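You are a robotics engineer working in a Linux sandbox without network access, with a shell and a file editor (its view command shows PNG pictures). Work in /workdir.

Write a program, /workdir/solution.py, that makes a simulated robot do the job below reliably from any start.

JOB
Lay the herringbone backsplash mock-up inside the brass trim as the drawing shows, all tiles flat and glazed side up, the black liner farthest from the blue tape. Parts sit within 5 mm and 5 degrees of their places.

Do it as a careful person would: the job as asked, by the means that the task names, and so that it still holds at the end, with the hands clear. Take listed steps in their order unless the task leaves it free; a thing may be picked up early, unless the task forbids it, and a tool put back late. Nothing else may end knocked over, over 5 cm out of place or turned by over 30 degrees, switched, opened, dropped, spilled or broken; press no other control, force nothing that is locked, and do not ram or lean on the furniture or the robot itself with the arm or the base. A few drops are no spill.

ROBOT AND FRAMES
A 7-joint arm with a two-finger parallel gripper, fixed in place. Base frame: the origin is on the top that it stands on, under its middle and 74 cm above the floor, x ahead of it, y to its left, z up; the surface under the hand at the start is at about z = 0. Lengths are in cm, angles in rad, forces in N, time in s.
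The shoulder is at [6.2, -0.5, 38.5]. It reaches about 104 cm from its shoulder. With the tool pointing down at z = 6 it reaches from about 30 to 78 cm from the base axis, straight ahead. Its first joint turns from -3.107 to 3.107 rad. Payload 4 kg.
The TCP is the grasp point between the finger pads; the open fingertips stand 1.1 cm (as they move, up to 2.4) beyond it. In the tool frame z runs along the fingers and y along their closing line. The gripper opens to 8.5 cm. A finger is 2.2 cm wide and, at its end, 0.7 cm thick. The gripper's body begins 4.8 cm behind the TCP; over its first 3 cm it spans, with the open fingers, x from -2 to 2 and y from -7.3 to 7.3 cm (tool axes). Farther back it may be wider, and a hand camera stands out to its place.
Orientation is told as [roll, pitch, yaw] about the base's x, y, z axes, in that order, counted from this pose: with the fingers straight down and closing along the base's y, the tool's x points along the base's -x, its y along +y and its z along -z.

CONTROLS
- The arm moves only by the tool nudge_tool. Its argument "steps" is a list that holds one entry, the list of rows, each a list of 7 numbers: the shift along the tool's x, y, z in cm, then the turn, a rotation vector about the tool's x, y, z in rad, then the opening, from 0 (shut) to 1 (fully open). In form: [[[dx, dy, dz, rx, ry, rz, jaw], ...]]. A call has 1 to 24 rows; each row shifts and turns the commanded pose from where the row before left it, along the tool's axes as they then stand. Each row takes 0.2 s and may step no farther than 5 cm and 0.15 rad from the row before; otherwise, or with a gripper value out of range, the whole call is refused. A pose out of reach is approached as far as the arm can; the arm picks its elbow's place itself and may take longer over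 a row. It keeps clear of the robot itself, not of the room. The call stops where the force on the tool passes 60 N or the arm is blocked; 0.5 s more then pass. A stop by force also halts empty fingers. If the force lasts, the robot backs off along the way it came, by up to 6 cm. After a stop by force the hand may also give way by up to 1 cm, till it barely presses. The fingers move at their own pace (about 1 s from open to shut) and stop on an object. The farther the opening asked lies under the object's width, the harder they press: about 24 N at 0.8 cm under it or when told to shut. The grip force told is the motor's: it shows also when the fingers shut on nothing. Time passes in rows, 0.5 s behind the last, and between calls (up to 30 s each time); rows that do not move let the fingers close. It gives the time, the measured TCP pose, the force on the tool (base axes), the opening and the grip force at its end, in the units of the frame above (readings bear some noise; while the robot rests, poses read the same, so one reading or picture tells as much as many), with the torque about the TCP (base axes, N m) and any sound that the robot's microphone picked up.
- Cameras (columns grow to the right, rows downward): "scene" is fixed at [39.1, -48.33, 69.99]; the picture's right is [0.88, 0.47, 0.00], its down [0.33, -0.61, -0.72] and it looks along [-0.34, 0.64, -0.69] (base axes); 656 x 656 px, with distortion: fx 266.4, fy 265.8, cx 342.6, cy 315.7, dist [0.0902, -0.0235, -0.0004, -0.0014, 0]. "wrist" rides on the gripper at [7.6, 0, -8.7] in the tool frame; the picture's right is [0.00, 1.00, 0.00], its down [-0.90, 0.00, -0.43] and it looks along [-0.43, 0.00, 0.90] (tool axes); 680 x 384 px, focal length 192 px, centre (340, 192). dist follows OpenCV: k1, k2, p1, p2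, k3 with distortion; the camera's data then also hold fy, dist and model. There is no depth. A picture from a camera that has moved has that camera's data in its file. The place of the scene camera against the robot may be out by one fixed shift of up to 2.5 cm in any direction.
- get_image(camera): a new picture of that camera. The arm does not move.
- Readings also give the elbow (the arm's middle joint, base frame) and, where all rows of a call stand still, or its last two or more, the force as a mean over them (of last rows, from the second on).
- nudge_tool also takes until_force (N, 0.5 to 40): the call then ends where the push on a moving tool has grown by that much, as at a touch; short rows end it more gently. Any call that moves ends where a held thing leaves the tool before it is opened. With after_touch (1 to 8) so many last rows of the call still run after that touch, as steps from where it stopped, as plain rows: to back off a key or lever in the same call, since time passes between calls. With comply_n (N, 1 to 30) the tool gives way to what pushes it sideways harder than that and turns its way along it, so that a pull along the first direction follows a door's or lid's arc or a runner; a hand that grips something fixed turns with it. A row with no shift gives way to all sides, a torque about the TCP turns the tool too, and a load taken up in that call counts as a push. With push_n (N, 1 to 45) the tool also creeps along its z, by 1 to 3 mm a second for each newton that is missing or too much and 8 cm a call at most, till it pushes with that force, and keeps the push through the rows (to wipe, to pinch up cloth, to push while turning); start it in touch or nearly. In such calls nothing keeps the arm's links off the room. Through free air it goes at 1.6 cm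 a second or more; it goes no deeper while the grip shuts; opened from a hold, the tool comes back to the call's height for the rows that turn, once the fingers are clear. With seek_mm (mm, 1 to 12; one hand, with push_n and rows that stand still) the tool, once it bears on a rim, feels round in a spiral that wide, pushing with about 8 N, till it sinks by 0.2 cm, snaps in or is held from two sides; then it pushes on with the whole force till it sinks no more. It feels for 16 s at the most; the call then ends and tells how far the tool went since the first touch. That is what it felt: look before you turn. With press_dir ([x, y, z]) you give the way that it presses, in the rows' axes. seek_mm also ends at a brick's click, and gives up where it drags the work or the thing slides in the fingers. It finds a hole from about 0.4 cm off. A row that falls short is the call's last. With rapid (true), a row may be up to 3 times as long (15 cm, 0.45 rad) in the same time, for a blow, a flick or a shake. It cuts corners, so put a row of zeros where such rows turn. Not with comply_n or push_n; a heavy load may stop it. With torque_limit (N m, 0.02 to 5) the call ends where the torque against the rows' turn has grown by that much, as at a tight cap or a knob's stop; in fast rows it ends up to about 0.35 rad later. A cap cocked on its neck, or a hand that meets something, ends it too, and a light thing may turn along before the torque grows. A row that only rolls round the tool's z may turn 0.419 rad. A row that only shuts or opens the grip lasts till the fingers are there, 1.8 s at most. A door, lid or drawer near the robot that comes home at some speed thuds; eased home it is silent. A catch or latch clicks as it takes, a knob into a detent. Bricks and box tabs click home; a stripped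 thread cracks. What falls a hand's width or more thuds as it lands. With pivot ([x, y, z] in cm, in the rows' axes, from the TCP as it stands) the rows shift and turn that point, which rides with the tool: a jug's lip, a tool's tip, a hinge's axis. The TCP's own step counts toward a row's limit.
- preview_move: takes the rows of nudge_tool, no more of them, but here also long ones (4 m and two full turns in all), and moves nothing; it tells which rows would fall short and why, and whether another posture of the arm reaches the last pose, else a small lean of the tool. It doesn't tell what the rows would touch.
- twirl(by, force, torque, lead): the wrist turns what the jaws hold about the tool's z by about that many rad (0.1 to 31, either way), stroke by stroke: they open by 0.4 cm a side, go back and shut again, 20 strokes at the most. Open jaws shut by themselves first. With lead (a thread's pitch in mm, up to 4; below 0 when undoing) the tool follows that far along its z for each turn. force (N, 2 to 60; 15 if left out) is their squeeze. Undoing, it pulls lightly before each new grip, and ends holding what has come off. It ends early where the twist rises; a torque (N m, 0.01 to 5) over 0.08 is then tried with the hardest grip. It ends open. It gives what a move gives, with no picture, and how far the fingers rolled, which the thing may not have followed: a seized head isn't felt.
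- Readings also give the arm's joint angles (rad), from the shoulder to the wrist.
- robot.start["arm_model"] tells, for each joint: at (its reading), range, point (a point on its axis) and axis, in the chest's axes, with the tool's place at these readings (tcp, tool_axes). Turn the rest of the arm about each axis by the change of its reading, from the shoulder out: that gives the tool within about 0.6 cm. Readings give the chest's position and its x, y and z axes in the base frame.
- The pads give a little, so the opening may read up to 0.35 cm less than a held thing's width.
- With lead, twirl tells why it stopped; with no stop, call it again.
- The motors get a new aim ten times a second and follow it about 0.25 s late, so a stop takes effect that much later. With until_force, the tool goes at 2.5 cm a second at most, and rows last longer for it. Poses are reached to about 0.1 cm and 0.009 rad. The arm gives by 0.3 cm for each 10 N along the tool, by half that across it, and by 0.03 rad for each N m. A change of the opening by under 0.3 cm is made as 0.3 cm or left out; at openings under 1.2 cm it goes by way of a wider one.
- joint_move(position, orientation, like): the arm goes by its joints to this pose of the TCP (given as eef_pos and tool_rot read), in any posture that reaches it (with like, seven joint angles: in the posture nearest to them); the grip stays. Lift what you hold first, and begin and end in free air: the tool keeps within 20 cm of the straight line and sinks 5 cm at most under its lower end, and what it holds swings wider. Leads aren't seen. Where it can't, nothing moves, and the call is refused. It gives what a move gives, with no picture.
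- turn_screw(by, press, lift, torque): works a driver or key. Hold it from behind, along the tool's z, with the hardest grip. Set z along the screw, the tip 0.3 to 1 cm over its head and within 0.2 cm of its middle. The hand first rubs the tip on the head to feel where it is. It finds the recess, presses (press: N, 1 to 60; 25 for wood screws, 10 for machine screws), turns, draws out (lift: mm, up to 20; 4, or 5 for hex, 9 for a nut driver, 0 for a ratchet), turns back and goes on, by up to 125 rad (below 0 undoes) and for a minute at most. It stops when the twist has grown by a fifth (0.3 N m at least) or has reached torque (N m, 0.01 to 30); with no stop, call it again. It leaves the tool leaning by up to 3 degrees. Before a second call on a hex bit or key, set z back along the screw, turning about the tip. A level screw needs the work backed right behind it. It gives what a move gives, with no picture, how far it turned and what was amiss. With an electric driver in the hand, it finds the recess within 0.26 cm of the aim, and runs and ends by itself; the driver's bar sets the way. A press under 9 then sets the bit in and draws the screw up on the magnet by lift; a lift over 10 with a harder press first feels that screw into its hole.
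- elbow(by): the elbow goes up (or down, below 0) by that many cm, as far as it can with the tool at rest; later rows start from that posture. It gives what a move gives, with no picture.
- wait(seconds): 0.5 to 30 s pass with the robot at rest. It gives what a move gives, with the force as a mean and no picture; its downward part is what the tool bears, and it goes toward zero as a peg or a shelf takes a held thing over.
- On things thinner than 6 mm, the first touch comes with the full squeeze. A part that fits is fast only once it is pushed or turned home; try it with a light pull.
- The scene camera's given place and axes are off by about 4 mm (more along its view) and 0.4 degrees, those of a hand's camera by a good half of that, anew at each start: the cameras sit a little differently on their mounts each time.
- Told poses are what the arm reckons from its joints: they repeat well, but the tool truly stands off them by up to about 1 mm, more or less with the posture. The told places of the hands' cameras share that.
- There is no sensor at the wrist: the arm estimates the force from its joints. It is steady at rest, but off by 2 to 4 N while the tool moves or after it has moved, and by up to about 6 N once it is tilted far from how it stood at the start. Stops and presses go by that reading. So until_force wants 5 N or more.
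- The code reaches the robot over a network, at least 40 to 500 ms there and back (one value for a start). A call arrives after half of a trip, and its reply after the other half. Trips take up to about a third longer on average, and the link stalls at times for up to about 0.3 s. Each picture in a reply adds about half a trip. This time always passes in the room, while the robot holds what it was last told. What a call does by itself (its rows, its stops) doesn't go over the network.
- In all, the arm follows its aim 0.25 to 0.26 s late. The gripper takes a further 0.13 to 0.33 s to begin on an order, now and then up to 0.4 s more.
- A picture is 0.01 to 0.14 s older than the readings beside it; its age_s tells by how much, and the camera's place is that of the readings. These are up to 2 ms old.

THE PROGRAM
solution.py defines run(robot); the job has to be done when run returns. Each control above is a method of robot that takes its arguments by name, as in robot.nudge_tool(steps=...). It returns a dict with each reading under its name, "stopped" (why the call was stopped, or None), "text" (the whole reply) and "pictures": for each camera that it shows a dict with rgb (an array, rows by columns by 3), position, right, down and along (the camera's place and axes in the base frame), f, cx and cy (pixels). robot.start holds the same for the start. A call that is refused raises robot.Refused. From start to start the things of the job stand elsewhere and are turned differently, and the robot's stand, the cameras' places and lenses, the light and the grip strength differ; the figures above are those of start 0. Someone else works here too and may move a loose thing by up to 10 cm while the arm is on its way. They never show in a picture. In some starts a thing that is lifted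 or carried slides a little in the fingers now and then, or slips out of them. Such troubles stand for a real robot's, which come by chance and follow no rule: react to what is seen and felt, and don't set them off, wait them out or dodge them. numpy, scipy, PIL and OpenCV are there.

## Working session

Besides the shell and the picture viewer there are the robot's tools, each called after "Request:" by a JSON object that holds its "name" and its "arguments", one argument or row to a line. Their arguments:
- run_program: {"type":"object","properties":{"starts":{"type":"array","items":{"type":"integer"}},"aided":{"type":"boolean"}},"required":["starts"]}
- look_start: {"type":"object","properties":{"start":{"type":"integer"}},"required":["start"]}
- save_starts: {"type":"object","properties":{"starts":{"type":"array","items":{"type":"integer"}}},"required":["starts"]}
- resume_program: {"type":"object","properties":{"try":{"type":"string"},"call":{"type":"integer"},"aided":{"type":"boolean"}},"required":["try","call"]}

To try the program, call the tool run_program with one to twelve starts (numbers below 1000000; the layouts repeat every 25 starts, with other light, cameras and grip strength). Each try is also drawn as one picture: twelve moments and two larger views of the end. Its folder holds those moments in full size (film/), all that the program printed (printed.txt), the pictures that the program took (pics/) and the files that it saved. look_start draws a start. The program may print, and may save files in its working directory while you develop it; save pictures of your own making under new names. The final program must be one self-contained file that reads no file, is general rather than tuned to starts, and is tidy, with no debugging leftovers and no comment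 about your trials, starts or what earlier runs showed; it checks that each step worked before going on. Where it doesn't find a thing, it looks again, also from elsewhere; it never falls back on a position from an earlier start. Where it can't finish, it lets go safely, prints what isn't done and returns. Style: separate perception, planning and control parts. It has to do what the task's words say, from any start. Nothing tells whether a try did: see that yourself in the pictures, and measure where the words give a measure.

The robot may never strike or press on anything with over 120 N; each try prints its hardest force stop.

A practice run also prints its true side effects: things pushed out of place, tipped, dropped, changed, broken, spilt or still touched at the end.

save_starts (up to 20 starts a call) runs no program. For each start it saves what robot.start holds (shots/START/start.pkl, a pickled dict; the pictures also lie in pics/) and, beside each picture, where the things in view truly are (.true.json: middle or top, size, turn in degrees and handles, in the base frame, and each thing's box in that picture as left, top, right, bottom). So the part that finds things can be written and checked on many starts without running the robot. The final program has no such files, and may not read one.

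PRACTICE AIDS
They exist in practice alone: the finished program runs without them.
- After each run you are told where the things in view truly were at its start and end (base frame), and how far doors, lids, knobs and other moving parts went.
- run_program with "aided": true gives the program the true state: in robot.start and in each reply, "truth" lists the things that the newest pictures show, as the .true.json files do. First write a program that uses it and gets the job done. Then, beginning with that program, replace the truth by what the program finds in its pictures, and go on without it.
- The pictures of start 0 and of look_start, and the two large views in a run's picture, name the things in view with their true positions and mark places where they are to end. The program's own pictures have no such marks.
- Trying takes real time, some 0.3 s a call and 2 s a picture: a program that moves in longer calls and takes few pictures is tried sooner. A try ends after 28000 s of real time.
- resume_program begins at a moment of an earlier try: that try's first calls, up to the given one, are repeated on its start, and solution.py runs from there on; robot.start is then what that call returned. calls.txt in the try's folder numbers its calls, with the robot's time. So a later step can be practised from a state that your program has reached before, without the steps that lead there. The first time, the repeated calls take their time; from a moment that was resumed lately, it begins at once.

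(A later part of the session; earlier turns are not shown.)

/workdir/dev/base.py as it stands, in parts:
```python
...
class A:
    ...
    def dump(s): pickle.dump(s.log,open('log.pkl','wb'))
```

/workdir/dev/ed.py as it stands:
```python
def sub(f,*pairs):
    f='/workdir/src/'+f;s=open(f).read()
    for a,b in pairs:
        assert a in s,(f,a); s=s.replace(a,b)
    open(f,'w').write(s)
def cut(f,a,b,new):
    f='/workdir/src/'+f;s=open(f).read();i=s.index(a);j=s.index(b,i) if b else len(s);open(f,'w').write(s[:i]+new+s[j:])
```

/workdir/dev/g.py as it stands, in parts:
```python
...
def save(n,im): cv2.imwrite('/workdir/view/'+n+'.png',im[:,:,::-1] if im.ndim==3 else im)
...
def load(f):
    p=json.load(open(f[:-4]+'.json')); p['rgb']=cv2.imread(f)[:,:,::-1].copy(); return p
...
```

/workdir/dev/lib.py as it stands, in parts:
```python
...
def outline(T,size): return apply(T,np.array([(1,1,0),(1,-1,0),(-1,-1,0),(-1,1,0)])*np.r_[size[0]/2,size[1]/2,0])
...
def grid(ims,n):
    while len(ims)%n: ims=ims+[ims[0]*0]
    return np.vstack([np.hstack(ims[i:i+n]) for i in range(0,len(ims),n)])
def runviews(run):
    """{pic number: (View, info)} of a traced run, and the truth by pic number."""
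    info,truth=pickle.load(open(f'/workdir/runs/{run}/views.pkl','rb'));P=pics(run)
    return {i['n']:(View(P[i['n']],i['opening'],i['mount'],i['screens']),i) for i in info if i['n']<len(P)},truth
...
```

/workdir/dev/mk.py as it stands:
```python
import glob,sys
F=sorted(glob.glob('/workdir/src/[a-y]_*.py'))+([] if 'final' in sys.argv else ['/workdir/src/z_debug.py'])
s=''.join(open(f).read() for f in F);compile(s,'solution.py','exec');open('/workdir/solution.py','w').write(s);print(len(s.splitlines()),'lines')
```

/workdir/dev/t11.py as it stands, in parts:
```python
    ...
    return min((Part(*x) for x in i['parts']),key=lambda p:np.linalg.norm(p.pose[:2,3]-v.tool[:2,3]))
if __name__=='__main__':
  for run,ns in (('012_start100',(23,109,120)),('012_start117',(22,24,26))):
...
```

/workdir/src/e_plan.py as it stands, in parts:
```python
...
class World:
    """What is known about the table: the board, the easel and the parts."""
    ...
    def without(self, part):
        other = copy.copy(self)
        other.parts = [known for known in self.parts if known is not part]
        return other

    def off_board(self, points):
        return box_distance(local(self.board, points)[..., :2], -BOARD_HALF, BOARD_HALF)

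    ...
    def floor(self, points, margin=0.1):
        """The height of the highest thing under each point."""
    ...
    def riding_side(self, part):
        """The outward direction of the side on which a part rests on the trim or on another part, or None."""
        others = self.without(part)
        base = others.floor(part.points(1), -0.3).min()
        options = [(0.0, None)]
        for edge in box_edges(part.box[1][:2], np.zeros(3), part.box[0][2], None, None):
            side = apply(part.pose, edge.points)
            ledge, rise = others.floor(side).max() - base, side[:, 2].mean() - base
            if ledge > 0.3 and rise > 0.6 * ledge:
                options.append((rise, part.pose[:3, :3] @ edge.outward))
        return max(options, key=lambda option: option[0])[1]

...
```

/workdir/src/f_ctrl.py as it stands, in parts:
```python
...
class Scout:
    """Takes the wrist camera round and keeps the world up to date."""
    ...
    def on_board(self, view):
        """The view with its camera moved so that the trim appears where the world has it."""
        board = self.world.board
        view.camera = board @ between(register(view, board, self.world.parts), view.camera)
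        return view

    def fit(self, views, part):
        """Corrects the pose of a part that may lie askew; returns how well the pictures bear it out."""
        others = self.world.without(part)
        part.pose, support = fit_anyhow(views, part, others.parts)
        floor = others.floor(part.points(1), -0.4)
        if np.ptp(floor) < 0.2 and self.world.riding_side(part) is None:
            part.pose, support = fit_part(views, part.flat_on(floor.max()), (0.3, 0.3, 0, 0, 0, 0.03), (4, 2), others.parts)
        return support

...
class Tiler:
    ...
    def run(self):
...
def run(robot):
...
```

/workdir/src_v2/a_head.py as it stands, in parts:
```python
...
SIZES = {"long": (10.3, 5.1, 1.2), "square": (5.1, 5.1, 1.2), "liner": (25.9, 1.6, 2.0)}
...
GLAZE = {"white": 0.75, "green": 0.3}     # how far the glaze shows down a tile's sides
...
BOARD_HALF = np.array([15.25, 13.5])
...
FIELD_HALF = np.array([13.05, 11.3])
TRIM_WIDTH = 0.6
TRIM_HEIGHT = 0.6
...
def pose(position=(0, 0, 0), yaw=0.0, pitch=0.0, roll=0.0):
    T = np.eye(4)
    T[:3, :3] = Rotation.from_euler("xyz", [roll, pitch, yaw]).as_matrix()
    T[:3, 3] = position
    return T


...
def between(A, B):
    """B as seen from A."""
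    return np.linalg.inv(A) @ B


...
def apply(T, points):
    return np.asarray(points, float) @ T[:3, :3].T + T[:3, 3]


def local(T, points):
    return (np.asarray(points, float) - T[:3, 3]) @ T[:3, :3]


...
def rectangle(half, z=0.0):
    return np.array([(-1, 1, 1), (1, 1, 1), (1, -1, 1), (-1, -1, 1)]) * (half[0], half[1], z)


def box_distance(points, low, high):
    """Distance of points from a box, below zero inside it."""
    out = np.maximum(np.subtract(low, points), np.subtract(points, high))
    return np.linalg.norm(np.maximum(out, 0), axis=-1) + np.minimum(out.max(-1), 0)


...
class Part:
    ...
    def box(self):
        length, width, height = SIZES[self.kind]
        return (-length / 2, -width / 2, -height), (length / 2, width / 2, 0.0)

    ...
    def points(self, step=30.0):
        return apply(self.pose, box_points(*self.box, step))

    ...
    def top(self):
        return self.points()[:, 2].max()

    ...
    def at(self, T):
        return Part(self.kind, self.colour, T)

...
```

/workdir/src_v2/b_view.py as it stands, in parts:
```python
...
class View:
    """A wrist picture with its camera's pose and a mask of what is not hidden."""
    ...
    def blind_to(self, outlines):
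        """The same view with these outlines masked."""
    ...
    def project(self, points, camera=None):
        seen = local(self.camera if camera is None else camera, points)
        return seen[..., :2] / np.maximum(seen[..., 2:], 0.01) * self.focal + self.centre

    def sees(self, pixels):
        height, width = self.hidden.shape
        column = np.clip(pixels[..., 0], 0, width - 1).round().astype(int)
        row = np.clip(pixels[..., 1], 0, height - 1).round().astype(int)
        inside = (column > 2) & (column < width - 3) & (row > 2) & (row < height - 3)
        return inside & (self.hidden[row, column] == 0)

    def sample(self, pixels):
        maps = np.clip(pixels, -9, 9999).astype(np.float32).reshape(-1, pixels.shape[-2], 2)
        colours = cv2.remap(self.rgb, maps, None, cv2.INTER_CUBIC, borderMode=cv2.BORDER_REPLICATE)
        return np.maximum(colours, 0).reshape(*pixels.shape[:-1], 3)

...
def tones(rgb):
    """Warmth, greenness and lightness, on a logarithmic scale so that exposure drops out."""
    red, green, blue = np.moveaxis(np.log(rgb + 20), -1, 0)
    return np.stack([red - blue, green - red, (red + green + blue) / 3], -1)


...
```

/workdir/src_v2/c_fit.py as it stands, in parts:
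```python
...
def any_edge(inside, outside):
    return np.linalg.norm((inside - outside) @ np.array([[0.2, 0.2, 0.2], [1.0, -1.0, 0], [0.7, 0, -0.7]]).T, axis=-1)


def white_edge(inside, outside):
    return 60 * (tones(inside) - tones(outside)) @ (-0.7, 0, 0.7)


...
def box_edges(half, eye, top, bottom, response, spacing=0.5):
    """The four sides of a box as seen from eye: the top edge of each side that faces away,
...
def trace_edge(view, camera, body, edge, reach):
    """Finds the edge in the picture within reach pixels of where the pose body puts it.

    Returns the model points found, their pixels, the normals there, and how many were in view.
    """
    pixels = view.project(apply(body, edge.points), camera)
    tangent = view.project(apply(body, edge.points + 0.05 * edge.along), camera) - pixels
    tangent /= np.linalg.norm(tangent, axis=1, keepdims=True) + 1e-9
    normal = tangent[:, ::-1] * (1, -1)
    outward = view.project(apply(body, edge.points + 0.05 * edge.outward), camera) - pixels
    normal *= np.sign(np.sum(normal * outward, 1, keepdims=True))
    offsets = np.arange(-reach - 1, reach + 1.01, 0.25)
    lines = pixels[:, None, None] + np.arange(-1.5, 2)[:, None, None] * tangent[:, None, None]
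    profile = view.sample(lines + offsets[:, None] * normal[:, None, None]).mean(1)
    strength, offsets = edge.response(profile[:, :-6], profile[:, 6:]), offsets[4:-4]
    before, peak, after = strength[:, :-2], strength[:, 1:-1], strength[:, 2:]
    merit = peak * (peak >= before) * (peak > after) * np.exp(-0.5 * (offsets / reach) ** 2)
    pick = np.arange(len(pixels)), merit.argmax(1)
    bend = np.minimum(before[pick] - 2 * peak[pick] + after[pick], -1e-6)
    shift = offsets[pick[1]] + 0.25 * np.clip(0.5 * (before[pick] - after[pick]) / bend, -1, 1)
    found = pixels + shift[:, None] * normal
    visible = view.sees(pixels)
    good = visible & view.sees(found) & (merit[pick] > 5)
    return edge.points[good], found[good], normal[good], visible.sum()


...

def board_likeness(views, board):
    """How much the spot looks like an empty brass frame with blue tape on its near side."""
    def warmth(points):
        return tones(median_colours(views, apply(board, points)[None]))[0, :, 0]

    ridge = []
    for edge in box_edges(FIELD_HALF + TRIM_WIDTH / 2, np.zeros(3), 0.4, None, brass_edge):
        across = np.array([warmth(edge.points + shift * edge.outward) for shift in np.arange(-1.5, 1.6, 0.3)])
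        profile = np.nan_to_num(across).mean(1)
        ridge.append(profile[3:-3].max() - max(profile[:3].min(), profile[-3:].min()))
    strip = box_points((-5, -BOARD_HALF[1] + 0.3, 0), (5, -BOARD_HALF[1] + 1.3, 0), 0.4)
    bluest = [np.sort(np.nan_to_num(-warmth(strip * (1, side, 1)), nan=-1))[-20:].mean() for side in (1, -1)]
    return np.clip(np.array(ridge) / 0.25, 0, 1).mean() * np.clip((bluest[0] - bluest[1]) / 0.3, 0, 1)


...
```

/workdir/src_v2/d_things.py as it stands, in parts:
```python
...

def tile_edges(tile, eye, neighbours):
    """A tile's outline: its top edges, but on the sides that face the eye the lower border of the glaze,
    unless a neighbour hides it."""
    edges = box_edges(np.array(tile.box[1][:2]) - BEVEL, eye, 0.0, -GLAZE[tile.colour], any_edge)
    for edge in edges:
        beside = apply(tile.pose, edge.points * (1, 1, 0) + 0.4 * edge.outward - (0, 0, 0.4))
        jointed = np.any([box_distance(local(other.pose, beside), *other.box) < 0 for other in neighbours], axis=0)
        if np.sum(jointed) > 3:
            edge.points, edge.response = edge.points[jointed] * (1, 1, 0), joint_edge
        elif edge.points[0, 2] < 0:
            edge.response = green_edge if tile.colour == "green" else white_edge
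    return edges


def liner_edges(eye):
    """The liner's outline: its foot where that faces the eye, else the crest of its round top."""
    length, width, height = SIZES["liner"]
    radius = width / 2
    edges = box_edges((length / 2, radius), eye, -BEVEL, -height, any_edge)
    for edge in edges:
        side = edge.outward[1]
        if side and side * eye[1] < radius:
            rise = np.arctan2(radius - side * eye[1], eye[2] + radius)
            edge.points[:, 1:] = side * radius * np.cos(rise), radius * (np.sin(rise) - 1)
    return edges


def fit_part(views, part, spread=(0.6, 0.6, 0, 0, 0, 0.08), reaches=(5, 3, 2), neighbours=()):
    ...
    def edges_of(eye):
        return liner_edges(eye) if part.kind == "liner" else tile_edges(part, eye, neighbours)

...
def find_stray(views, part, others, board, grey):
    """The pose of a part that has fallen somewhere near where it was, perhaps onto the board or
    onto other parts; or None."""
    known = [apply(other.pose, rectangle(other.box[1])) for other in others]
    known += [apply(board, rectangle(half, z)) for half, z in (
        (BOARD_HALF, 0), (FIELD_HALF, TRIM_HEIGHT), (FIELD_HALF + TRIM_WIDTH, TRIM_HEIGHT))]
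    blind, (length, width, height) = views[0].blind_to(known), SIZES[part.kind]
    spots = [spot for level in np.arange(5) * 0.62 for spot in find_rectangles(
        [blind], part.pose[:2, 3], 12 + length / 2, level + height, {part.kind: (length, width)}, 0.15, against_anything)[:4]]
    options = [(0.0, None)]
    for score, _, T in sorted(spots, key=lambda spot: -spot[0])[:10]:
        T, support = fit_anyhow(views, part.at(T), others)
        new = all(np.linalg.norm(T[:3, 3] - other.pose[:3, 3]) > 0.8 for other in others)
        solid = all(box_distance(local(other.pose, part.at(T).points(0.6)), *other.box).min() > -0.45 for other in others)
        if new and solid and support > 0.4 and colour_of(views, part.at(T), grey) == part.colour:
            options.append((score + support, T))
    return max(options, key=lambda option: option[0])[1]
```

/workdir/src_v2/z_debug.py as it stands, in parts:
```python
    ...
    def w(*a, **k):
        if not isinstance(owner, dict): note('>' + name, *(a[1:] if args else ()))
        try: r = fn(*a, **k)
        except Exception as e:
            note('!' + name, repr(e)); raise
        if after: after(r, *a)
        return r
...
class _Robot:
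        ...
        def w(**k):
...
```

Request:
{"name": "run_program", "arguments": {
  "starts": [100]
}}

```text
start 100: the program ran to its end; ended at 265 s after 139 calls; force stops 0; side effects: none; picture: runs/020_start100/film.png
truly, at the start (base frame, cm): long tile middle [13.5, 39.8, 0.6], turned 23.0 degrees; long tile middle [26.3, 53.5, 0.6], turned -2.0 degrees; long tile middle [35.5, 46.0, 0.6], turned 3.0 degrees; long tile middle [52.5, 47.5, 0.6], turned -92.0 degrees; long tile middle [17.4, -0.2, 0.6], turned 5.0 degrees; long tile middle [25.7, -11.9, 0.6], turned -24.0 degrees; long tile middle [45.1, 0.2, 0.6], turned -155.0 degrees; long tile middle [44.9, -11.0, 0.6], turned -20.0 degrees; square tile middle [36.0, 65.9, 0.6], turned 114.0 degrees; square tile middle [16.6, 65.3, 0.6], turned 22.0 degrees; square tile middle [11.2, -21.7, 0.6], turned 67.0 degrees; square tile middle [23.6, -28.3, 0.6], turned 157.0 degrees; pencil liner middle [34.1, 39.0, 1.0], turned -7.0 degrees
truly, at the end (base frame, cm): long tile middle [13.5, 39.8, 0.6], turned 23.0 degrees; long tile middle [35.5, 46.0, 0.6], turned 3.0 degrees; long tile middle [52.5, 47.5, 0.6], turned -92.0 degrees; long tile middle [17.4, -0.2, 0.6], turned 5.0 degrees; long tile middle [25.7, -11.9, 0.6], turned -24.0 degrees; long tile middle [45.1, 0.2, 0.6], turned -155.0 degrees; long tile middle [44.9, -11.0, 0.6], turned -20.0 degrees; square tile middle [36.0, 65.9, 0.6], turned 114.0 degrees; square tile middle [16.6, 65.3, 0.6], turned 22.0 degrees; square tile middle [11.2, -21.7, 0.6], turned 67.0 degrees; square tile middle [23.6, -28.3, 0.6], turned 157.0 degrees; pencil liner middle [34.1, 39.0, 1.0], turned -7.0 degrees; tile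 drawing middle [66.6, 14.1, 13.3], turned -92.0 degrees
y 3.0 2.99 0.40:-0.02 0.60:-0.03 0.70:0.08 0.80:0.54 0.90:0.54 1.00:0.57 1.10:0.60 1.20:0.57 1.30:1.04 1.40:0.99 1.50:1.02 1.70:0.95 1.90:0.92
y 6.5 6.49 0.40:0.02 0.60:0.57 0.70:0.56 0.80:0.57 0.90:0.58 1.00:0.58 1.10:0.61 1.20:0.63 1.30:0.88 1.40:0.99 1.50:1.10 1.70:1.09 1.90:0.99
x 0.90:-0.03 1.00:-0.02 1.10:-0.04 1.20:1.20 1.30:1.15 1.40:1.07 1.60:0.98
```

```bash
cd /workdir && python3 dev/mk.py
```

```text
1602 lines
```

```bash
cd /workdir && grep -E '^>(fetch|shove|settle)|=measured|STOP|=inspected|^!' runs/017_start207/log.txt | sed -n 3,28p | cut -c1-140 | sed 's/the force on.*//'; echo; grep -E '^>(fetch|shove)|=measured' runs/017_start212/log.txt | sed -n 8,18p | cut -c1-140
```

```text
>settle slot green-square<10.33 -8.58 1.20|0.0 0.0 0.0>
=measured <10.06 -0.96 1.20|0.0 0.0 -0.3>
>shove green-square<31.07 -0.15 2.47|0.0 0.0 -90.3> [-7.62, -0.26, 0.0] to <27.44 -0.42 3.94|0.0 8.6 -0.1> o2.9
=measured <10.18 -8.66 1.20|0.0 0.0 -0.2>
>fetch slot white-long<10.33 -0.85 1.20|0.0 0.0 90.0>
>settle slot white-long<10.33 -0.85 1.20|0.0 0.0 90.0>
=measured <10.32 -0.68 1.20|0.0 0.0 90.3>
>fetch slot white-long<5.17 -6.00 1.20|0.0 0.0 90.0>
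!confirm Setback('a part has been moved')
!pick Setback('a part has been moved')
!fetch Setback('a part has been moved')
=inspected -0.23,-0.04 -0.04,0.17
>fetch slot white-long<5.17 -6.00 1.20|0.0 0.0 90.0>
>settle slot white-long<5.17 -6.00 1.20|0.0 0.0 90.0>
=measured <4.90 -1.28 1.20|0.0 0.0 89.9>
>shove white-long<30.75 5.01 2.47|0.0 0.0 -0.1> [-4.72, -0.27, 0.0] to <32.28 4.73 3.81|0.0 0.0 -0.1> o2.9
  #156 nudge t268 12 [36.63, 5.11, 4.02] F [2.0, -1.0, -1.0] o 2.97 j 0.0 0.0 -0.1 -0.2 STOP stopped in row 6: 
=measured <4.88 -1.56 1.20|0.0 0.0 90.6>
>shove white-long<30.47 5.03 2.47|0.0 0.0 0.6> [-4.44, -0.29, 0.0] to <32.28 4.73 3.81|0.0 0.0 -0.1> o2.9
  #168 nudge t290 11 [36.79, 5.14, 3.87] F [3.0, -2.0, 2.0] o 2.97 j 0.0 0.1 -0.0 -0.2 STOP stopped in row 5: 
=measured <4.85 -1.58 1.20|0.0 0.0 90.8>
>shove white-long<30.46 5.05 2.47|0.0 0.0 0.8> [-4.42, -0.32, 0.0] to <32.28 4.73 3.81|0.0 0.0 -0.1> o2.9
  #180 nudge t313 11 [36.75, 5.23, 3.98] F [3.0, -2.0, 0.0] o 2.97 j 0.0 0.1 -0.1 -0.2 STOP stopped in row 6: 
=measured <4.84 -1.58 1.20|0.0 0.0 91.1>
>shove white-long<30.46 5.07 2.47|0.0 0.0 1.0> [-4.42, -0.33, 0.0] to <32.28 4.73 3.81|0.0 0.0 -0.1> o2.9
  #192 nudge t336 11 [36.83, 5.17, 3.93] F [4.0, -0.0, 1.0] o 2.93 j -0.0 -0.0 -0.0 -0.1 STOP stopped in row 6: 

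>fetch slot white-square<-0.03 -8.58 1.20|0.0 0.0 0.0>
=measured <0.42 -2.96 1.20|0.0 0.0 89.9>
>shove white-square<20.16 -20.78 2.46|0.0 0.0 -45.1> [-3.66, 4.28, -0.0] to <19.16 -19.16 3.84|0.0 2.9 -45.0> o2.9
=measured <0.16 -9.07 1.20|0.0 0.0 90.2>
>shove white-square<16.02 -16.28 2.46|0.0 0.0 -44.8> [0.45, -0.24, 0.0] to <14.31 -14.36 4.27|0.0 20.1 -45.0> o2.9
=measured <0.14 -9.07 1.20|0.0 0.0 89.9>
>shove white-square<16.03 -16.26 2.46|0.0 0.0 -45.1> [0.46, -0.25, 0.0] to <14.32 -14.35 4.27|0.0 20.1 -45.0> o2.9
=measured <0.19 -9.03 1.20|0.0 0.0 90.0>
>shove white-square<16.03 -16.32 2.46|0.0 0.0 -45.0> [0.42, -0.23, 0.0] to <14.28 -14.39 4.27|0.0 20.1 -45.0> o2.9
=measured <0.19 -8.91 1.20|0.0 0.0 90.3>
>fetch slot white-long<-10.33 -0.85 1.20|0.0 0.0 90.0>
```

```bash
cd /workdir/dev && cat > topv.py <<'E'
# topv.py run call [call ...]: rectified top views of the board from the first picture after each call
from lib import *
V,_=runviews(sys.argv[1]); ims=[]
for c in map(int,sys.argv[2:]):
    v,i=next((v,i) for v,i in V.values() if i['call']>=c); board=i['board']
    a=np.arange(-15,15,0.06);X,Y=np.meshgrid(a,-a[25:-25])
    im=v.sample(v.project(apply(board,np.stack([X,Y,X*0+1.2],-1)))).clip(0,255).astype(np.uint8)
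    for k,col,T in i['parts']:
        P=local(board,outline(T,SIZES[k]))
        for p in P: cv2.circle(im,(int((p[0]+15)/0.06),int((13.5-p[1])/0.06)),2,(255,0,0),-1)
    cv2.putText(im,str(i['call']),(5,20),0,0.7,(255,255,0),2); ims.append(im)
save('a',grid(ims,min(3,len(ims))))
E
python3 topv.py 017_start207 170 174 198; grep -v ' pic ' ../runs/017_start207/log.txt | grep -B4 -A1 '#168 ' | cut -c1-250
```

```text
  #164 nudge t281 2 [30.41, 5.99, 11.45] F [0.0, 0.0, -0.0] o 2.97 j 0.0 -0.1 0.1 -1.7  
  #165 joint t286  [37.27, 4.98, 9.49] F [2.0, 1.0, -0.0] o 2.97 j -0.0 0.1 0.2 -0.2  
  #166 nudge t287 2 [37.23, 4.99, 6.24] F [1.0, -2.0, 1.0] o 2.97 j -0.0 0.1 0.1 -0.2  
  #167 nudge t289 1 [37.26, 5.04, 3.77] F [1.0, -2.0, 0.0] o 2.97 j 0.0 0.1 0.0 -0.2  
  #168 nudge t290 11 [36.79, 5.14, 3.87] F [3.0, -2.0, 2.0] o 2.97 j 0.0 0.1 -0.0 -0.2 STOP stopped in row 5: the force on the tool changed by as much as was asked; the commanded pose now lies on the row's line, as far along as the tool got 
  #169 nudge t292 4 [37.05, 5.07, 9.82] F [1.0, -1.0, -3.0] o 2.97 j -0.0 0.1 0.2 -0.2  
```

View /workdir/view/a.png

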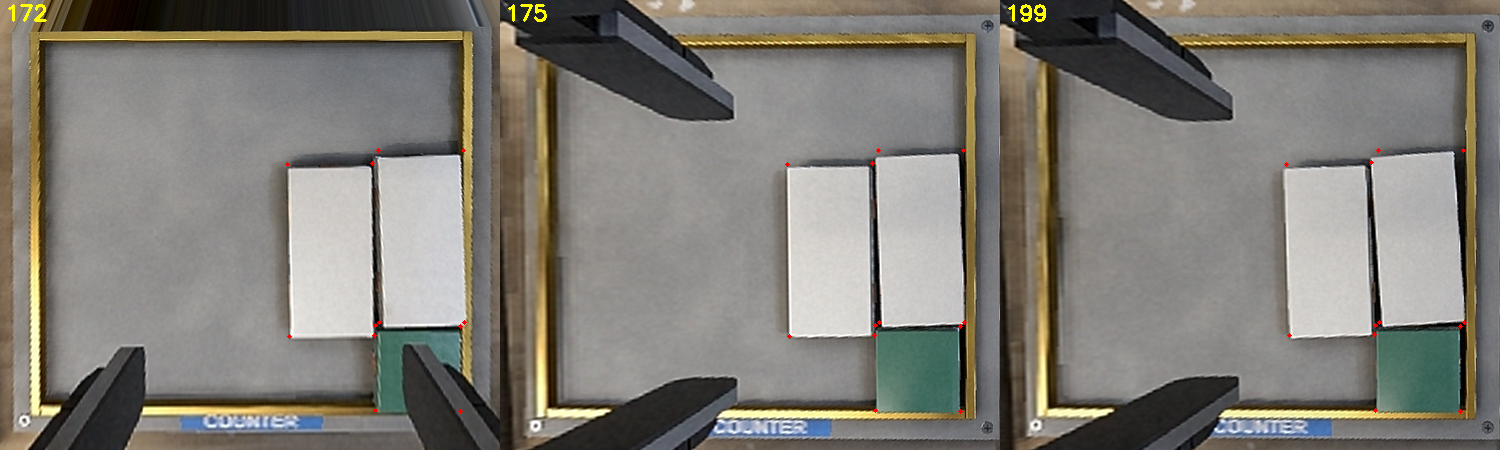

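```bash
cd /workdir && for r in 207 209 212; do grep -B9 "^!measure" runs/017_start$r/log.txt | grep -E ' pic |fit|>measure' | paste -sd' ' | cut -c1-260; done; grep -B12 -m1 '=measured <0.16 -9.07' runs/017_start212/log.txt | grep -E ' pic |fit|>measure'| paste -sd' '; grep -B40 '=inspected' runs/017_start202/log.txt | tail -36 | grep -E ' pic |fit' | cut -c1-60 | paste -sd' '
```

```text
  #234 pic 61   #237 pic 62    fit <0.26 0.11 0.07|-6.8 -0.4 1.0> 0.84    fit <-0.03 0.05 0.00|0.0 0.0 -0.2> 0.25
  #185 pic 49   #188 pic 50    fit <-0.43 -0.03 0.03|-0.2 0.4 -0.2> 0.11
  #695 pic 192   #698 pic 193    fit <-0.46 0.20 -0.35|-5.9 -1.2 0.1> 0.66    fit <0.24 -0.03 0.00|0.0 0.0 0.0> 0.29
>measure white-square<16.50 -16.50 2.46|0.0 0.0 -45.1>   #128 pic 35   #131 pic 36    fit <-0.50 -0.17 -0.03|0.0 0.2 0.4> 0.60    fit <0.01 -0.01 0.00|0.0 0.0 -0.0> 0.61
  #711 pic 200   #714 pic 201   #717 pic 202    fit <0.00 0.00 0.02|1.2 1.7 0.1> 1.00    fit <0.00 -0.00 0.00|0.0 0.0 0.0> 1.00    fit <0.00 0.02 0.08|-0.1 0.1 -0.0> 0.99    fit <-0.01 -0.02 0.00|0.0 0.0 0.0> 0.99    fit <-0.00 -0.00 0.02|0.4 -0.1 0.0> 1.00    fit <-0.00 -0.00 0.00|0.0 0.0 -0.0> 1.00    fit <-0.01 0.00 0.00|-1.0 -0.0 -0.0> 1.00    fit <-0.00 -0.00 0.00|0.0 0.0 0.0> 0.95    fit <0.01 0.01 0.25|2.9 -0.5 -0.2> 0.86    fit <0.01 0.02 -0.04|-2.0 0.1 0.1> 1.00    fit <-0.01 -0.02 0.00|0.0 0.0 -0.0> 1.00    fit <0.01 -0.00 -0.04|-0.7 -0.1 -0.0> 0.93    fit <-0.00 -0.00 0.00|0.0 0.0 -0.0> 0.94    fit <-0.00 -0.01 0.04|-0.3 0.5 0.2> 0.90    fit <0.00 0.01 0.00|0.0 0.0 -0.1> 0.92    fit <-0.01 -0.00 0.03|-0.2 -0.2 -0.1> 1.00    fit <0.01 -0.00 0.00|0.0 0.0 0.0> 1.00    fit <-0.01 -0.01 0.03|-0.6 -0.3 0.0> 1.00    fit <0.01 0.00 0.00|0.0 0.0 0.0> 1.00    fit <0.00 -0.01 0.02|-0.6 -0.1 -0.0> 0.94    fit <-0.00 0.01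 0.00|0.0 0.0 -0.0> 0.94    fit <0.00 0.01 0.02|-1.9 0.1 -0.2> 0.88    fit <0.00 -0.01 0.00|0.0 0.0 0.1> 0.88    fit <-0.11 0.12 0.34|1.0 0.5 0.2> 0.86
```

```bash
cd /workdir/dev && cat > crops.py <<'E'
from lib import *
def crop(run,n,near,V={}):
    if run not in V: V[run]=runviews(run)[0]
    v,i=V[run][n]; c=apply(i['board'],(*near,1.2))
    k,col,T=min(i['parts'],key=lambda p:np.linalg.norm(p[2][:3,3]-c))
    u=v.project(c[None])[0];s=2;h=75
    im=cv2.resize(v.rgb,None,fx=s,fy=s,interpolation=cv2.INTER_CUBIC).clip(0,255).astype(np.uint8)
    im=cv2.copyMakeBorder(im,h*s,h*s,h*s,h*s,0);x,y=(np.clip(u,0,(680,384))*s).astype(int)
    im=im[y:y+2*h*s,x:x+2*h*s].copy();cv2.putText(im,'%s %d'%(run[-3:],n),(3,14),0,0.5,(255,255,0),1);return im
if __name__=='__main__':
    L=[('207',61,(0,-8.6)),('207',62,(0,-8.6)),('209',49,(0,-8.6)),('209',50,(0,-8.6)),('212',35,(0,-8.6)),('212',36,(0,-8.6)),('212',192,(0,10.3)),('212',193,(0,10.3))]
    save('a',grid([crop('017_start'+r,n,p) for r,n,p in L],4))
E
python3 crops.py
```

```text
(no output)
```

View /workdir/view/a.png

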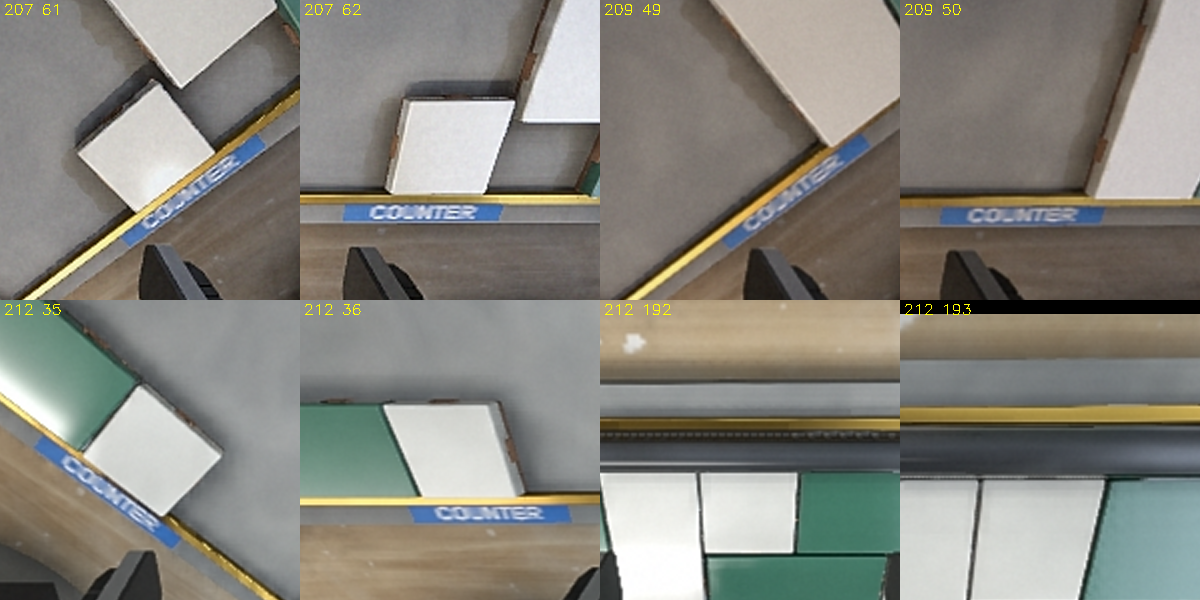

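```bash
cd /workdir/dev && cat > mkmeas.py <<'E'
# collects (views, part, others, board) of each measure / inspect in traced runs
from lib import *
import re
out=[]
for d in sorted(sum([glob.glob('/workdir/runs/%s_*'%a) for a in sys.argv[2:]],[])):
    run=d.split('/')[-1]
    info,_=pickle.load(open(d+'/views.pkl','rb'));I={i['n']:i for i in info};files=sorted(glob.glob(d+'/pics/*_wrist.png'))
    L=open(d+'/log.txt').read().split('\n')
    for k,l in enumerate(L):
        if l.startswith('>measure') or l.startswith('>inspect'):
            ns=[]
            for m in L[k+1:]:
                if m.startswith(('=measured','=inspected','!')): break
                if ' pic ' in m: ns.append(int(m.split()[-1]))
            if not ns: continue
            pos=np.array(list(map(float,re.search(r'<([^|]*)\|',l).group(1).split()))) if l.startswith('>measure') else None
            if pos is None and any(x.startswith('>inspect') for x in L[k+1:]): continue
            out.append(dict(run=run,files=[files[n] for n in ns],ns=ns,info=I[ns[0]],pos=pos))
pickle.dump(out,open('/workdir/dev/%s.pkl'%sys.argv[1],'wb'));print(len(out))
E
python3 mkmeas.py meas 016 017
cat > t21.py <<'E'
from lib import *
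from multiprocessing import Pool
cv2.setNumThreads(1)
def one(c):
    i=c['info'];w=World.__new__(World);w.board=i['board'];w.parts=[Part(*p) for p in i['parts']];w.slots=[]
    s=Scout(None);s.world=w
    vs=[s.on_board(View(load(f),8.5,i['mount'],i['screens'])) for f in c['files']]
    ps=[min(w.parts,key=lambda p:np.linalg.norm(p.pose[:3,3]-c['pos']))] if c['pos'] is not None else [p for p in w.parts if w.off_board(p.pose[:3,3])<0]
    R=[]
    for p in ps:
        T0=p.pose.copy();sup=s.fit(vs,p);ride=w.riding_side(p) is not None;d=between(w.board,p.pose)[:2,3]-between(w.board,T0)[:2,3]
        free=getattr(s,'_free',None)
        R.append((c['run'][-3:],c['ns'][0],c['pos'] is None,p.colour,p.kind,sup,ride,d,between(w.board,T0)[:2,3]));p.pose=T0
    return R
C=pickle.load(open('meas.pkl','rb'))
with Pool(2) as P: R=sum(P.map(one,C),[])
for ins in (False,True):
  for col in ('white','green','black'):
    r=[x for x in R if x[2]==ins and x[3]==col];s=np.array([x[5] for x in r]);d=np.array([np.abs(x[7]).max() for x in r])
    print('insp' if ins else 'meas',col,len(r),'sup<.35:%d <.6:%d med %.2f'%((s<.35).sum(),(s<.6).sum(),np.median(s)),'ride',sum(x[6] for x in r),'d med %.2f >.25:%d'%(np.median(d),(d>.25).sum()))
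print('; '.join('%s/%d %s%s s%.2f%s d%.2f,%.2f'%(x[0],x[1],x[3][0],x[4][:2],x[5],' R'*x[6],*x[7]) for x in R if x[5]<0.5 or x[6] or np.abs(x[7]).max()>0.33))
E
time OMP_NUM_THREADS=1 python3 t21.py
```

```text
321
meas white 127 sup<.35:2 <.6:6 med 0.94 ride 1 d med 0.14 >.25:16
meas green 160 sup<.35:0 <.6:2 med 0.95 ride 2 d med 0.10 >.25:6
meas black 21 sup<.35:1 <.6:5 med 0.78 ride 0 d med 0.09 >.25:0
insp white 78 sup<.35:0 <.6:0 med 1.00 ride 0 d med 0.02 >.25:2
insp green 78 sup<.35:0 <.6:2 med 0.97 ride 2 d med 0.04 >.25:1
insp black 12 sup<.35:0 <.6:3 med 0.66 ride 1 d med 0.03 >.25:0
114/168 glo s0.85 R d0.07,0.03; 201/105 wsq s0.95 d-0.39,0.00; 202/47 wsq s0.59 d-0.23,-0.45; 202/49 wsq s0.83 R d-0.01,0.30; 202/157 bli s0.48 d0.01,0.08; 202/199 glo s0.86 R d-0.01,-0.01; 202/199 bli s0.86 R d0.11,-0.12; 205/174 glo s0.50 d-0.02,-0.01; 207/61 wsq s0.25 d-0.24,-0.16; 207/130 wlo s1.00 d-0.37,0.17; 207/165 glo s0.44 d-0.07,-0.26; 208/19 gsq s0.46 d-0.04,-0.16; 208/61 wsq s0.85 d-0.33,-0.15; 209/49 wsq s0.11 d0.43,0.03; 209/256 glo s0.94 R d-0.08,-0.01; 212/23 glo s0.89 R d0.06,-0.13; 212/35 wsq s0.61 d0.18,-0.49; 212/37 wsq s0.66 d0.13,-0.50; 212/39 wsq s0.78 d0.19,-0.46; 212/41 wsq s0.84 d0.14,-0.34; 212/192 bli s0.29 d-0.21,0.17; 213/92 wsq s1.00 d-0.38,0.21
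real	0m14.954s
user	0m27.464s
sys	0m0.727s
```

```bash
cd /workdir/dev && python3 - <<'E'
from ed import *
sub('c_fit.py',
("""def white_edge(inside, outside):""","""def face_edge(inside, outside):
    \"\"\"Any edge that has neither brass nor wood on its inner side.\"\"\"
    return any_edge(inside, outside) * np.clip((0.6 - tones(inside)[..., 0]) / 0.2, 0, 1)


def white_edge(inside, outside):"""))
sub('d_things.py',("eye, 0.0, -GLAZE[tile.colour], any_edge)","eye, 0.0, -GLAZE[tile.colour], face_edge)"))
sub('e_plan.py',("""        options = [(0.0, None)]
        for edge in box_edges(part.box[1][:2], np.zeros(3), part.box[0][2], None, None):
            side = apply(part.pose, edge.points)
            ledge, rise = others.floor(side).max() - base, side[:, 2].mean() - base
            if ledge > 0.3 and rise > 0.6 * ledge:
""","""        options = [(0.0, None)]
        for edge in box_edges(part.box[1][:2], np.zeros(3), part.box[0][2], None, None):
            side, opposite = (apply(part.pose, edge.points * (sign, sign, 1)) for sign in (1, -1))
            ledge = others.floor(side).max() - base
            rise = side[:, 2].mean() - np.clip(opposite[:, 2].mean(), base - 0.1, base + 0.25)
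            if ledge > 0.3 and rise > 0.6 * ledge:
"""))
E
OMP_NUM_THREADS=1 python3 t21.py
```

```text
meas white 127 sup<.35:2 <.6:6 med 0.94 ride 1 d med 0.14 >.25:15
meas green 160 sup<.35:0 <.6:3 med 0.96 ride 0 d med 0.10 >.25:5
meas black 21 sup<.35:1 <.6:5 med 0.78 ride 0 d med 0.09 >.25:0
insp white 78 sup<.35:0 <.6:0 med 1.00 ride 0 d med 0.03 >.25:2
insp green 78 sup<.35:0 <.6:1 med 0.97 ride 0 d med 0.03 >.25:0
insp black 12 sup<.35:0 <.6:3 med 0.66 ride 0 d med 0.03 >.25:0
201/105 wsq s0.95 d-0.39,0.00; 202/49 wsq s0.70 R d-0.01,0.29; 202/157 bli s0.48 d0.01,0.08; 205/174 glo s0.50 d-0.02,-0.01; 207/61 wsq s0.30 d-0.25,-0.16; 207/130 wlo s1.00 d-0.37,0.17; 208/61 wsq s0.80 d-0.33,-0.14; 209/49 wsq s0.11 d0.41,-0.45; 212/35 wsq s0.61 d0.18,-0.50; 212/37 wsq s0.70 d0.13,-0.39; 212/39 wsq s0.64 d0.19,-0.47; 212/41 wsq s0.59 d0.14,-0.34; 212/192 bli s0.29 d-0.21,0.17; 213/92 wsq s1.00 d-0.38,0.21
```

```bash
cd /workdir/dev && cat > t22.py <<'E'
from lib import *
C=pickle.load(open('meas.pkl','rb'));ims=[]
for a in sys.argv[1:]:
    r,n=a.split('/');c=next(c for c in C if c['run'].endswith(r) and c['ns'][0]==int(n))
    i=c['info'];w=World.__new__(World);w.board=i['board'];w.parts=[Part(*p) for p in i['parts']];w.slots=[]
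    s=Scout(None);s.world=w
    vs=[s.on_board(View(load(f),8.5,i['mount'],i['screens'])) for f in c['files']]
    p=min(w.parts,key=lambda p:np.linalg.norm(p.pose[:3,3]-c['pos']));p0=p.at(p.pose.copy());s.fit(vs,p)
    for v in vs:
        S=3;h=55;im=cv2.resize(v.rgb,None,fx=S,fy=S,interpolation=cv2.INTER_CUBIC).clip(0,255).astype(np.uint8)
        for q,col in ((p0,(0,0,255)),(p,(255,0,0))):
            eye=local(q.pose,v.camera[:3,3])
            for e in (liner_edges(eye) if q.kind=='liner' else tile_edges(q,eye,w.without(p).parts)):
                for u in v.project(apply(q.pose,e.points)): cv2.circle(im,tuple(((u+.5)*S-.5).round().astype(int).tolist()),1,col,-1)
        im=cv2.copyMakeBorder(im,h*S,h*S,h*S,h*S,0);x,y=(v.project(p.pose[None,:3,3])[0]*S).astype(int);ims.append(im[y:y+2*h*S,x:x+2*h*S])
save('a',grid(ims,4))
E
python3 t22.py 212/35 202/49 207/61 201/105
```

```text
(no output)
```

View /workdir/view/a.png

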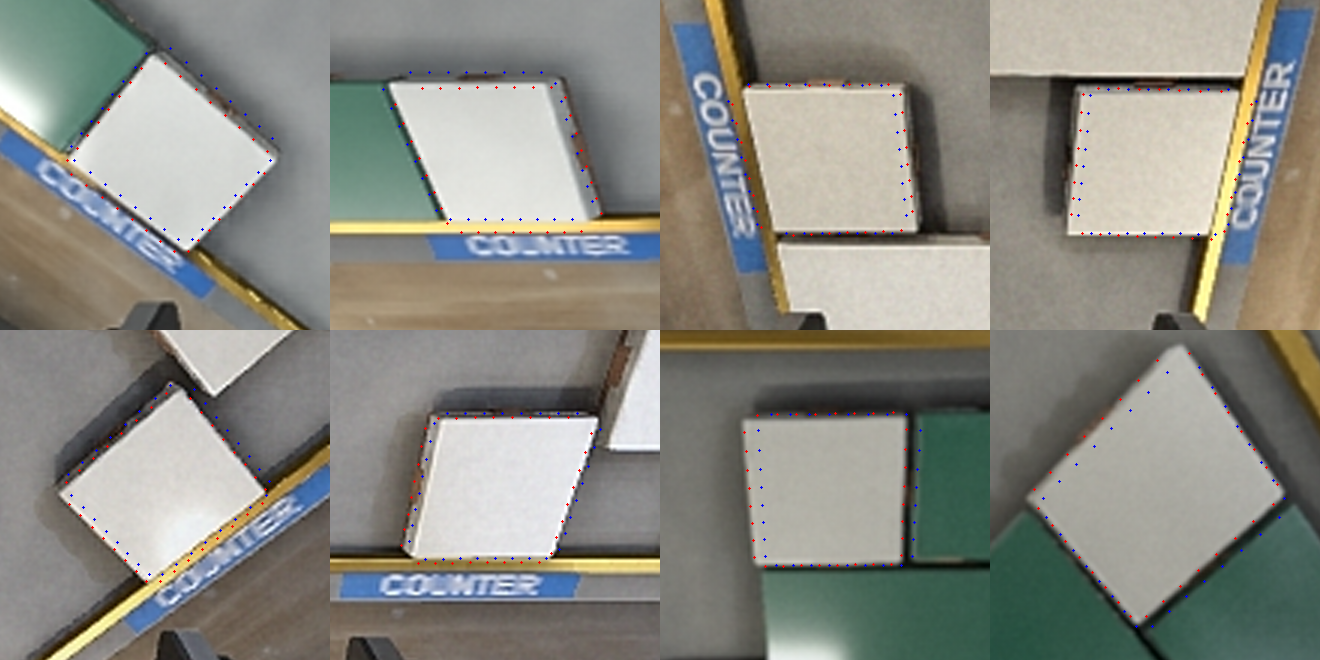

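```bash
cd /workdir/dev && python3 - <<'E'
from ed import *
sub('c_fit.py',
("""    merit = peak * (peak >= before) * (peak > after) * np.exp(-0.5 * (offsets / reach) ** 2)
""","""    merit = peak * (peak >= before) * (peak > after) * np.exp(-0.5 * (offsets / reach) ** 2)
    merit *= view.sees(pixels[:, None] + offsets[:, None] * normal[:, None])
"""),
("good = visible & view.sees(found) & (merit[pick] > 5)","good = visible & (merit[pick] > 5)"),
("""def board_likeness(""","""def trim_outlines(board, width, heights):
    return [apply(board, rectangle(FIELD_HALF + width, z)) for z in heights]


def board_likeness("""))
sub('d_things.py',
("""def tile_edges(tile, eye, neighbours):""","""def adjoining(part, edge, depth, neighbours):
    \"\"\"Which of an edge's points have a neighbour beside them at this depth under the part's top.\"\"\"
    beside = apply(part.pose, edge.points * (1, 1, 0) + 0.4 * edge.outward - (0, 0, depth))
    return np.any([box_distance(local(other.pose, beside), *other.box) < 0 for other in neighbours], axis=0)


def tile_edges(tile, eye, neighbours):"""),
("""        beside = apply(tile.pose, edge.points * (1, 1, 0) + 0.4 * edge.outward - (0, 0, 0.4))
        jointed = np.any([box_distance(local(other.pose, beside), *other.box) < 0 for other in neighbours], axis=0)
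""","""        jointed = adjoining(tile, edge, 0.4, neighbours)
"""),
('''def liner_edges(eye):
    """The liner's outline: its foot where that faces the eye, else the crest of its round top."""
''','''def liner_edges(liner, eye, neighbours):
    """The liner's outline: the crest of its round top, but on the sides that face the eye its foot,
    or the top of the tiles that hide the foot."""
'''),
("""            edge.points[:, 1:] = side * radius * np.cos(rise), radius * (np.sin(rise) - 1)
""","""            edge.points[:, 1:] = side * radius * np.cos(rise), radius * (np.sin(rise) - 1)
        elif side and np.mean(adjoining(liner, edge, height - 0.6, neighbours)) > 0.5:
            edge.points[:, 1:] = side * (radius + 0.1), SIZES["long"][2] - height
"""),
("return liner_edges(eye) if part.kind == \"liner\" else tile_edges(part, eye, neighbours)","return (liner_edges if part.kind == \"liner\" else tile_edges)(part, eye, neighbours)"),
("""    known += [apply(board, rectangle(half, z)) for half, z in (
        (BOARD_HALF, 0), (FIELD_HALF, TRIM_HEIGHT), (FIELD_HALF + TRIM_WIDTH, TRIM_HEIGHT))]
""","""    known += [apply(board, rectangle(BOARD_HALF))] + [trim_outline(board, out, TRIM_HEIGHT) for out in (0, TRIM_WIDTH)]
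"""))
sub('c_fit.py',("""def trim_outlines(board, width, heights):
    return [apply(board, rectangle(FIELD_HALF + width, z)) for z in heights]
""","""def trim_outline(board, out, height):
    return apply(board, rectangle(FIELD_HALF + out, height))
"""))
sub('f_ctrl.py',("""        others = self.world.without(part)
        part.pose, support = fit_anyhow""","""        others = self.world.without(part)
        known = [(TRIM_WIDTH, 0), (TRIM_WIDTH, TRIM_HEIGHT)] + [(0, TRIM_HEIGHT)] * (part.kind == "liner")
        views = [view.blind_to([trim_outline(self.world.board, *edge) for edge in known]) for view in views]
        part.pose, support = fit_anyhow"""))
E
sed -i 's/liner_edges(eye) if q.kind==.liner. else tile_edges(q,eye/(liner_edges if q.kind=="liner" else tile_edges)(q,eye/' t22.py
OMP_NUM_THREADS=1 python3 t21.py
```

```text
meas white 127 sup<.35:2 <.6:5 med 0.94 ride 0 d med 0.14 >.25:16
meas green 160 sup<.35:1 <.6:2 med 0.96 ride 0 d med 0.10 >.25:8
meas black 21 sup<.35:4 <.6:11 med 0.60 ride 0 d med 0.09 >.25:2
insp white 78 sup<.35:0 <.6:0 med 1.00 ride 0 d med 0.03 >.25:2
insp green 78 sup<.35:1 <.6:2 med 0.98 ride 0 d med 0.04 >.25:0
insp black 12 sup<.35:4 <.6:7 med 0.58 ride 0 d med 0.15 >.25:3
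110/134 bli s0.17 d-0.03,-0.07; 114/156 bli s0.18 d0.29,-0.04; 114/178 bli s0.17 d0.04,-0.09; 201/105 wsq s0.95 d-0.39,0.00; 202/49 wsq s0.89 d-0.04,0.35; 202/51 wsq s0.21 d0.02,-0.33; 202/149 bli s0.19 d-0.10,-0.08; 202/173 bli s0.39 d-0.01,-0.06; 202/181 bli s0.39 d-0.02,-0.06; 202/197 bli s0.13 d-0.91,-0.05; 202/199 bli s0.31 d-0.67,0.42; 205/174 glo s0.50 d-0.02,-0.01; 205/174 glo s0.22 d-0.12,-0.02; 205/174 bli s0.57 d0.61,-0.05; 207/130 wlo s1.00 d-0.37,0.17; 207/163 bli s0.40 d0.10,-0.02; 208/19 gsq s0.47 d-0.13,-0.22; 208/61 wsq s0.90 d-0.33,-0.17; 209/19 gsq s0.17 d0.02,-0.26; 209/49 wsq s0.11 d0.57,-0.16; 209/256 bli s0.44 d-0.03,-0.10; 211/31 wsq s0.79 d0.04,-0.35; 211/137 bli s0.34 d0.03,-0.20; 212/35 wsq s0.89 d0.18,-0.37; 212/37 wsq s0.84 d0.13,-0.36; 212/41 wsq s0.84 d0.14,-0.34; 212/192 bli s0.31 d0.14,-0.07; 213/92 wsq s1.00 d-0.38,0.21
```

```bash
cd /workdir/dev && python3 - <<'E'
from ed import *
sub('c_fit.py',
("""    merit *= view.sees(pixels[:, None] + offsets[:, None] * normal[:, None])
""",""),
("good = visible & (merit[pick] > 5)","good = visible & view.sees(found) & (merit[pick] > 5)"))
cut('f_ctrl.py',"        known = [(TRIM_WIDTH, 0)","        part.pose, support = fit_anyhow","")
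E
OMP_NUM_THREADS=1 python3 t21.py; python3 - <<'E'
from ed import *
sub('d_things.py',("""        elif edge.points[0, 2] < 0:
            edge.response = green_edge if tile.colour == "green" else white_edge
""","""        elif tile.colour == "white":
            edge.response = white_edge
        elif edge.points[0, 2] < 0:
            edge.response = green_edge
"""))
E
OMP_NUM_THREADS=1 python3 t21.py
```

```text
meas white 127 sup<.35:2 <.6:6 med 0.94 ride 1 d med 0.14 >.25:15
meas green 160 sup<.35:0 <.6:3 med 0.96 ride 0 d med 0.10 >.25:5
meas black 21 sup<.35:0 <.6:5 med 0.69 ride 0 d med 0.09 >.25:0
insp white 78 sup<.35:0 <.6:0 med 1.00 ride 0 d med 0.03 >.25:2
insp green 78 sup<.35:0 <.6:1 med 0.97 ride 0 d med 0.03 >.25:0
insp black 12 sup<.35:0 <.6:0 med 0.90 ride 0 d med 0.09 >.25:0
201/105 wsq s0.95 d-0.39,0.00; 202/49 wsq s0.70 R d-0.01,0.29; 202/157 bli s0.49 d0.01,0.08; 205/174 glo s0.50 d-0.02,-0.01; 207/61 wsq s0.30 d-0.25,-0.16; 207/130 wlo s1.00 d-0.37,0.17; 208/61 wsq s0.80 d-0.33,-0.14; 209/49 wsq s0.11 d0.41,-0.45; 212/35 wsq s0.61 d0.18,-0.50; 212/37 wsq s0.70 d0.13,-0.39; 212/39 wsq s0.64 d0.19,-0.47; 212/41 wsq s0.59 d0.14,-0.34; 213/92 wsq s1.00 d-0.38,0.21
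meas white 127 sup<.35:1 <.6:4 med 0.95 ride 0 d med 0.14 >.25:13
meas green 160 sup<.35:0 <.6:3 med 0.96 ride 0 d med 0.10 >.25:5
meas black 21 sup<.35:0 <.6:5 med 0.69 ride 0 d med 0.09 >.25:0
insp white 78 sup<.35:0 <.6:0 med 1.00 ride 0 d med 0.03 >.25:2
insp green 78 sup<.35:0 <.6:1 med 0.97 ride 0 d med 0.03 >.25:0
insp black 12 sup<.35:0 <.6:0 med 0.90 ride 0 d med 0.09 >.25:0
201/105 wsq s0.95 d-0.39,0.01; 202/49 wsq s0.80 d-0.05,0.52; 202/157 bli s0.49 d0.01,0.08; 205/174 glo s0.50 d-0.02,-0.01; 207/130 wlo s1.00 d-0.37,0.17; 208/61 wsq s0.81 d-0.34,-0.14; 209/49 wsq s0.11 d0.45,0.17; 213/92 wsq s1.00 d-0.35,0.22
```

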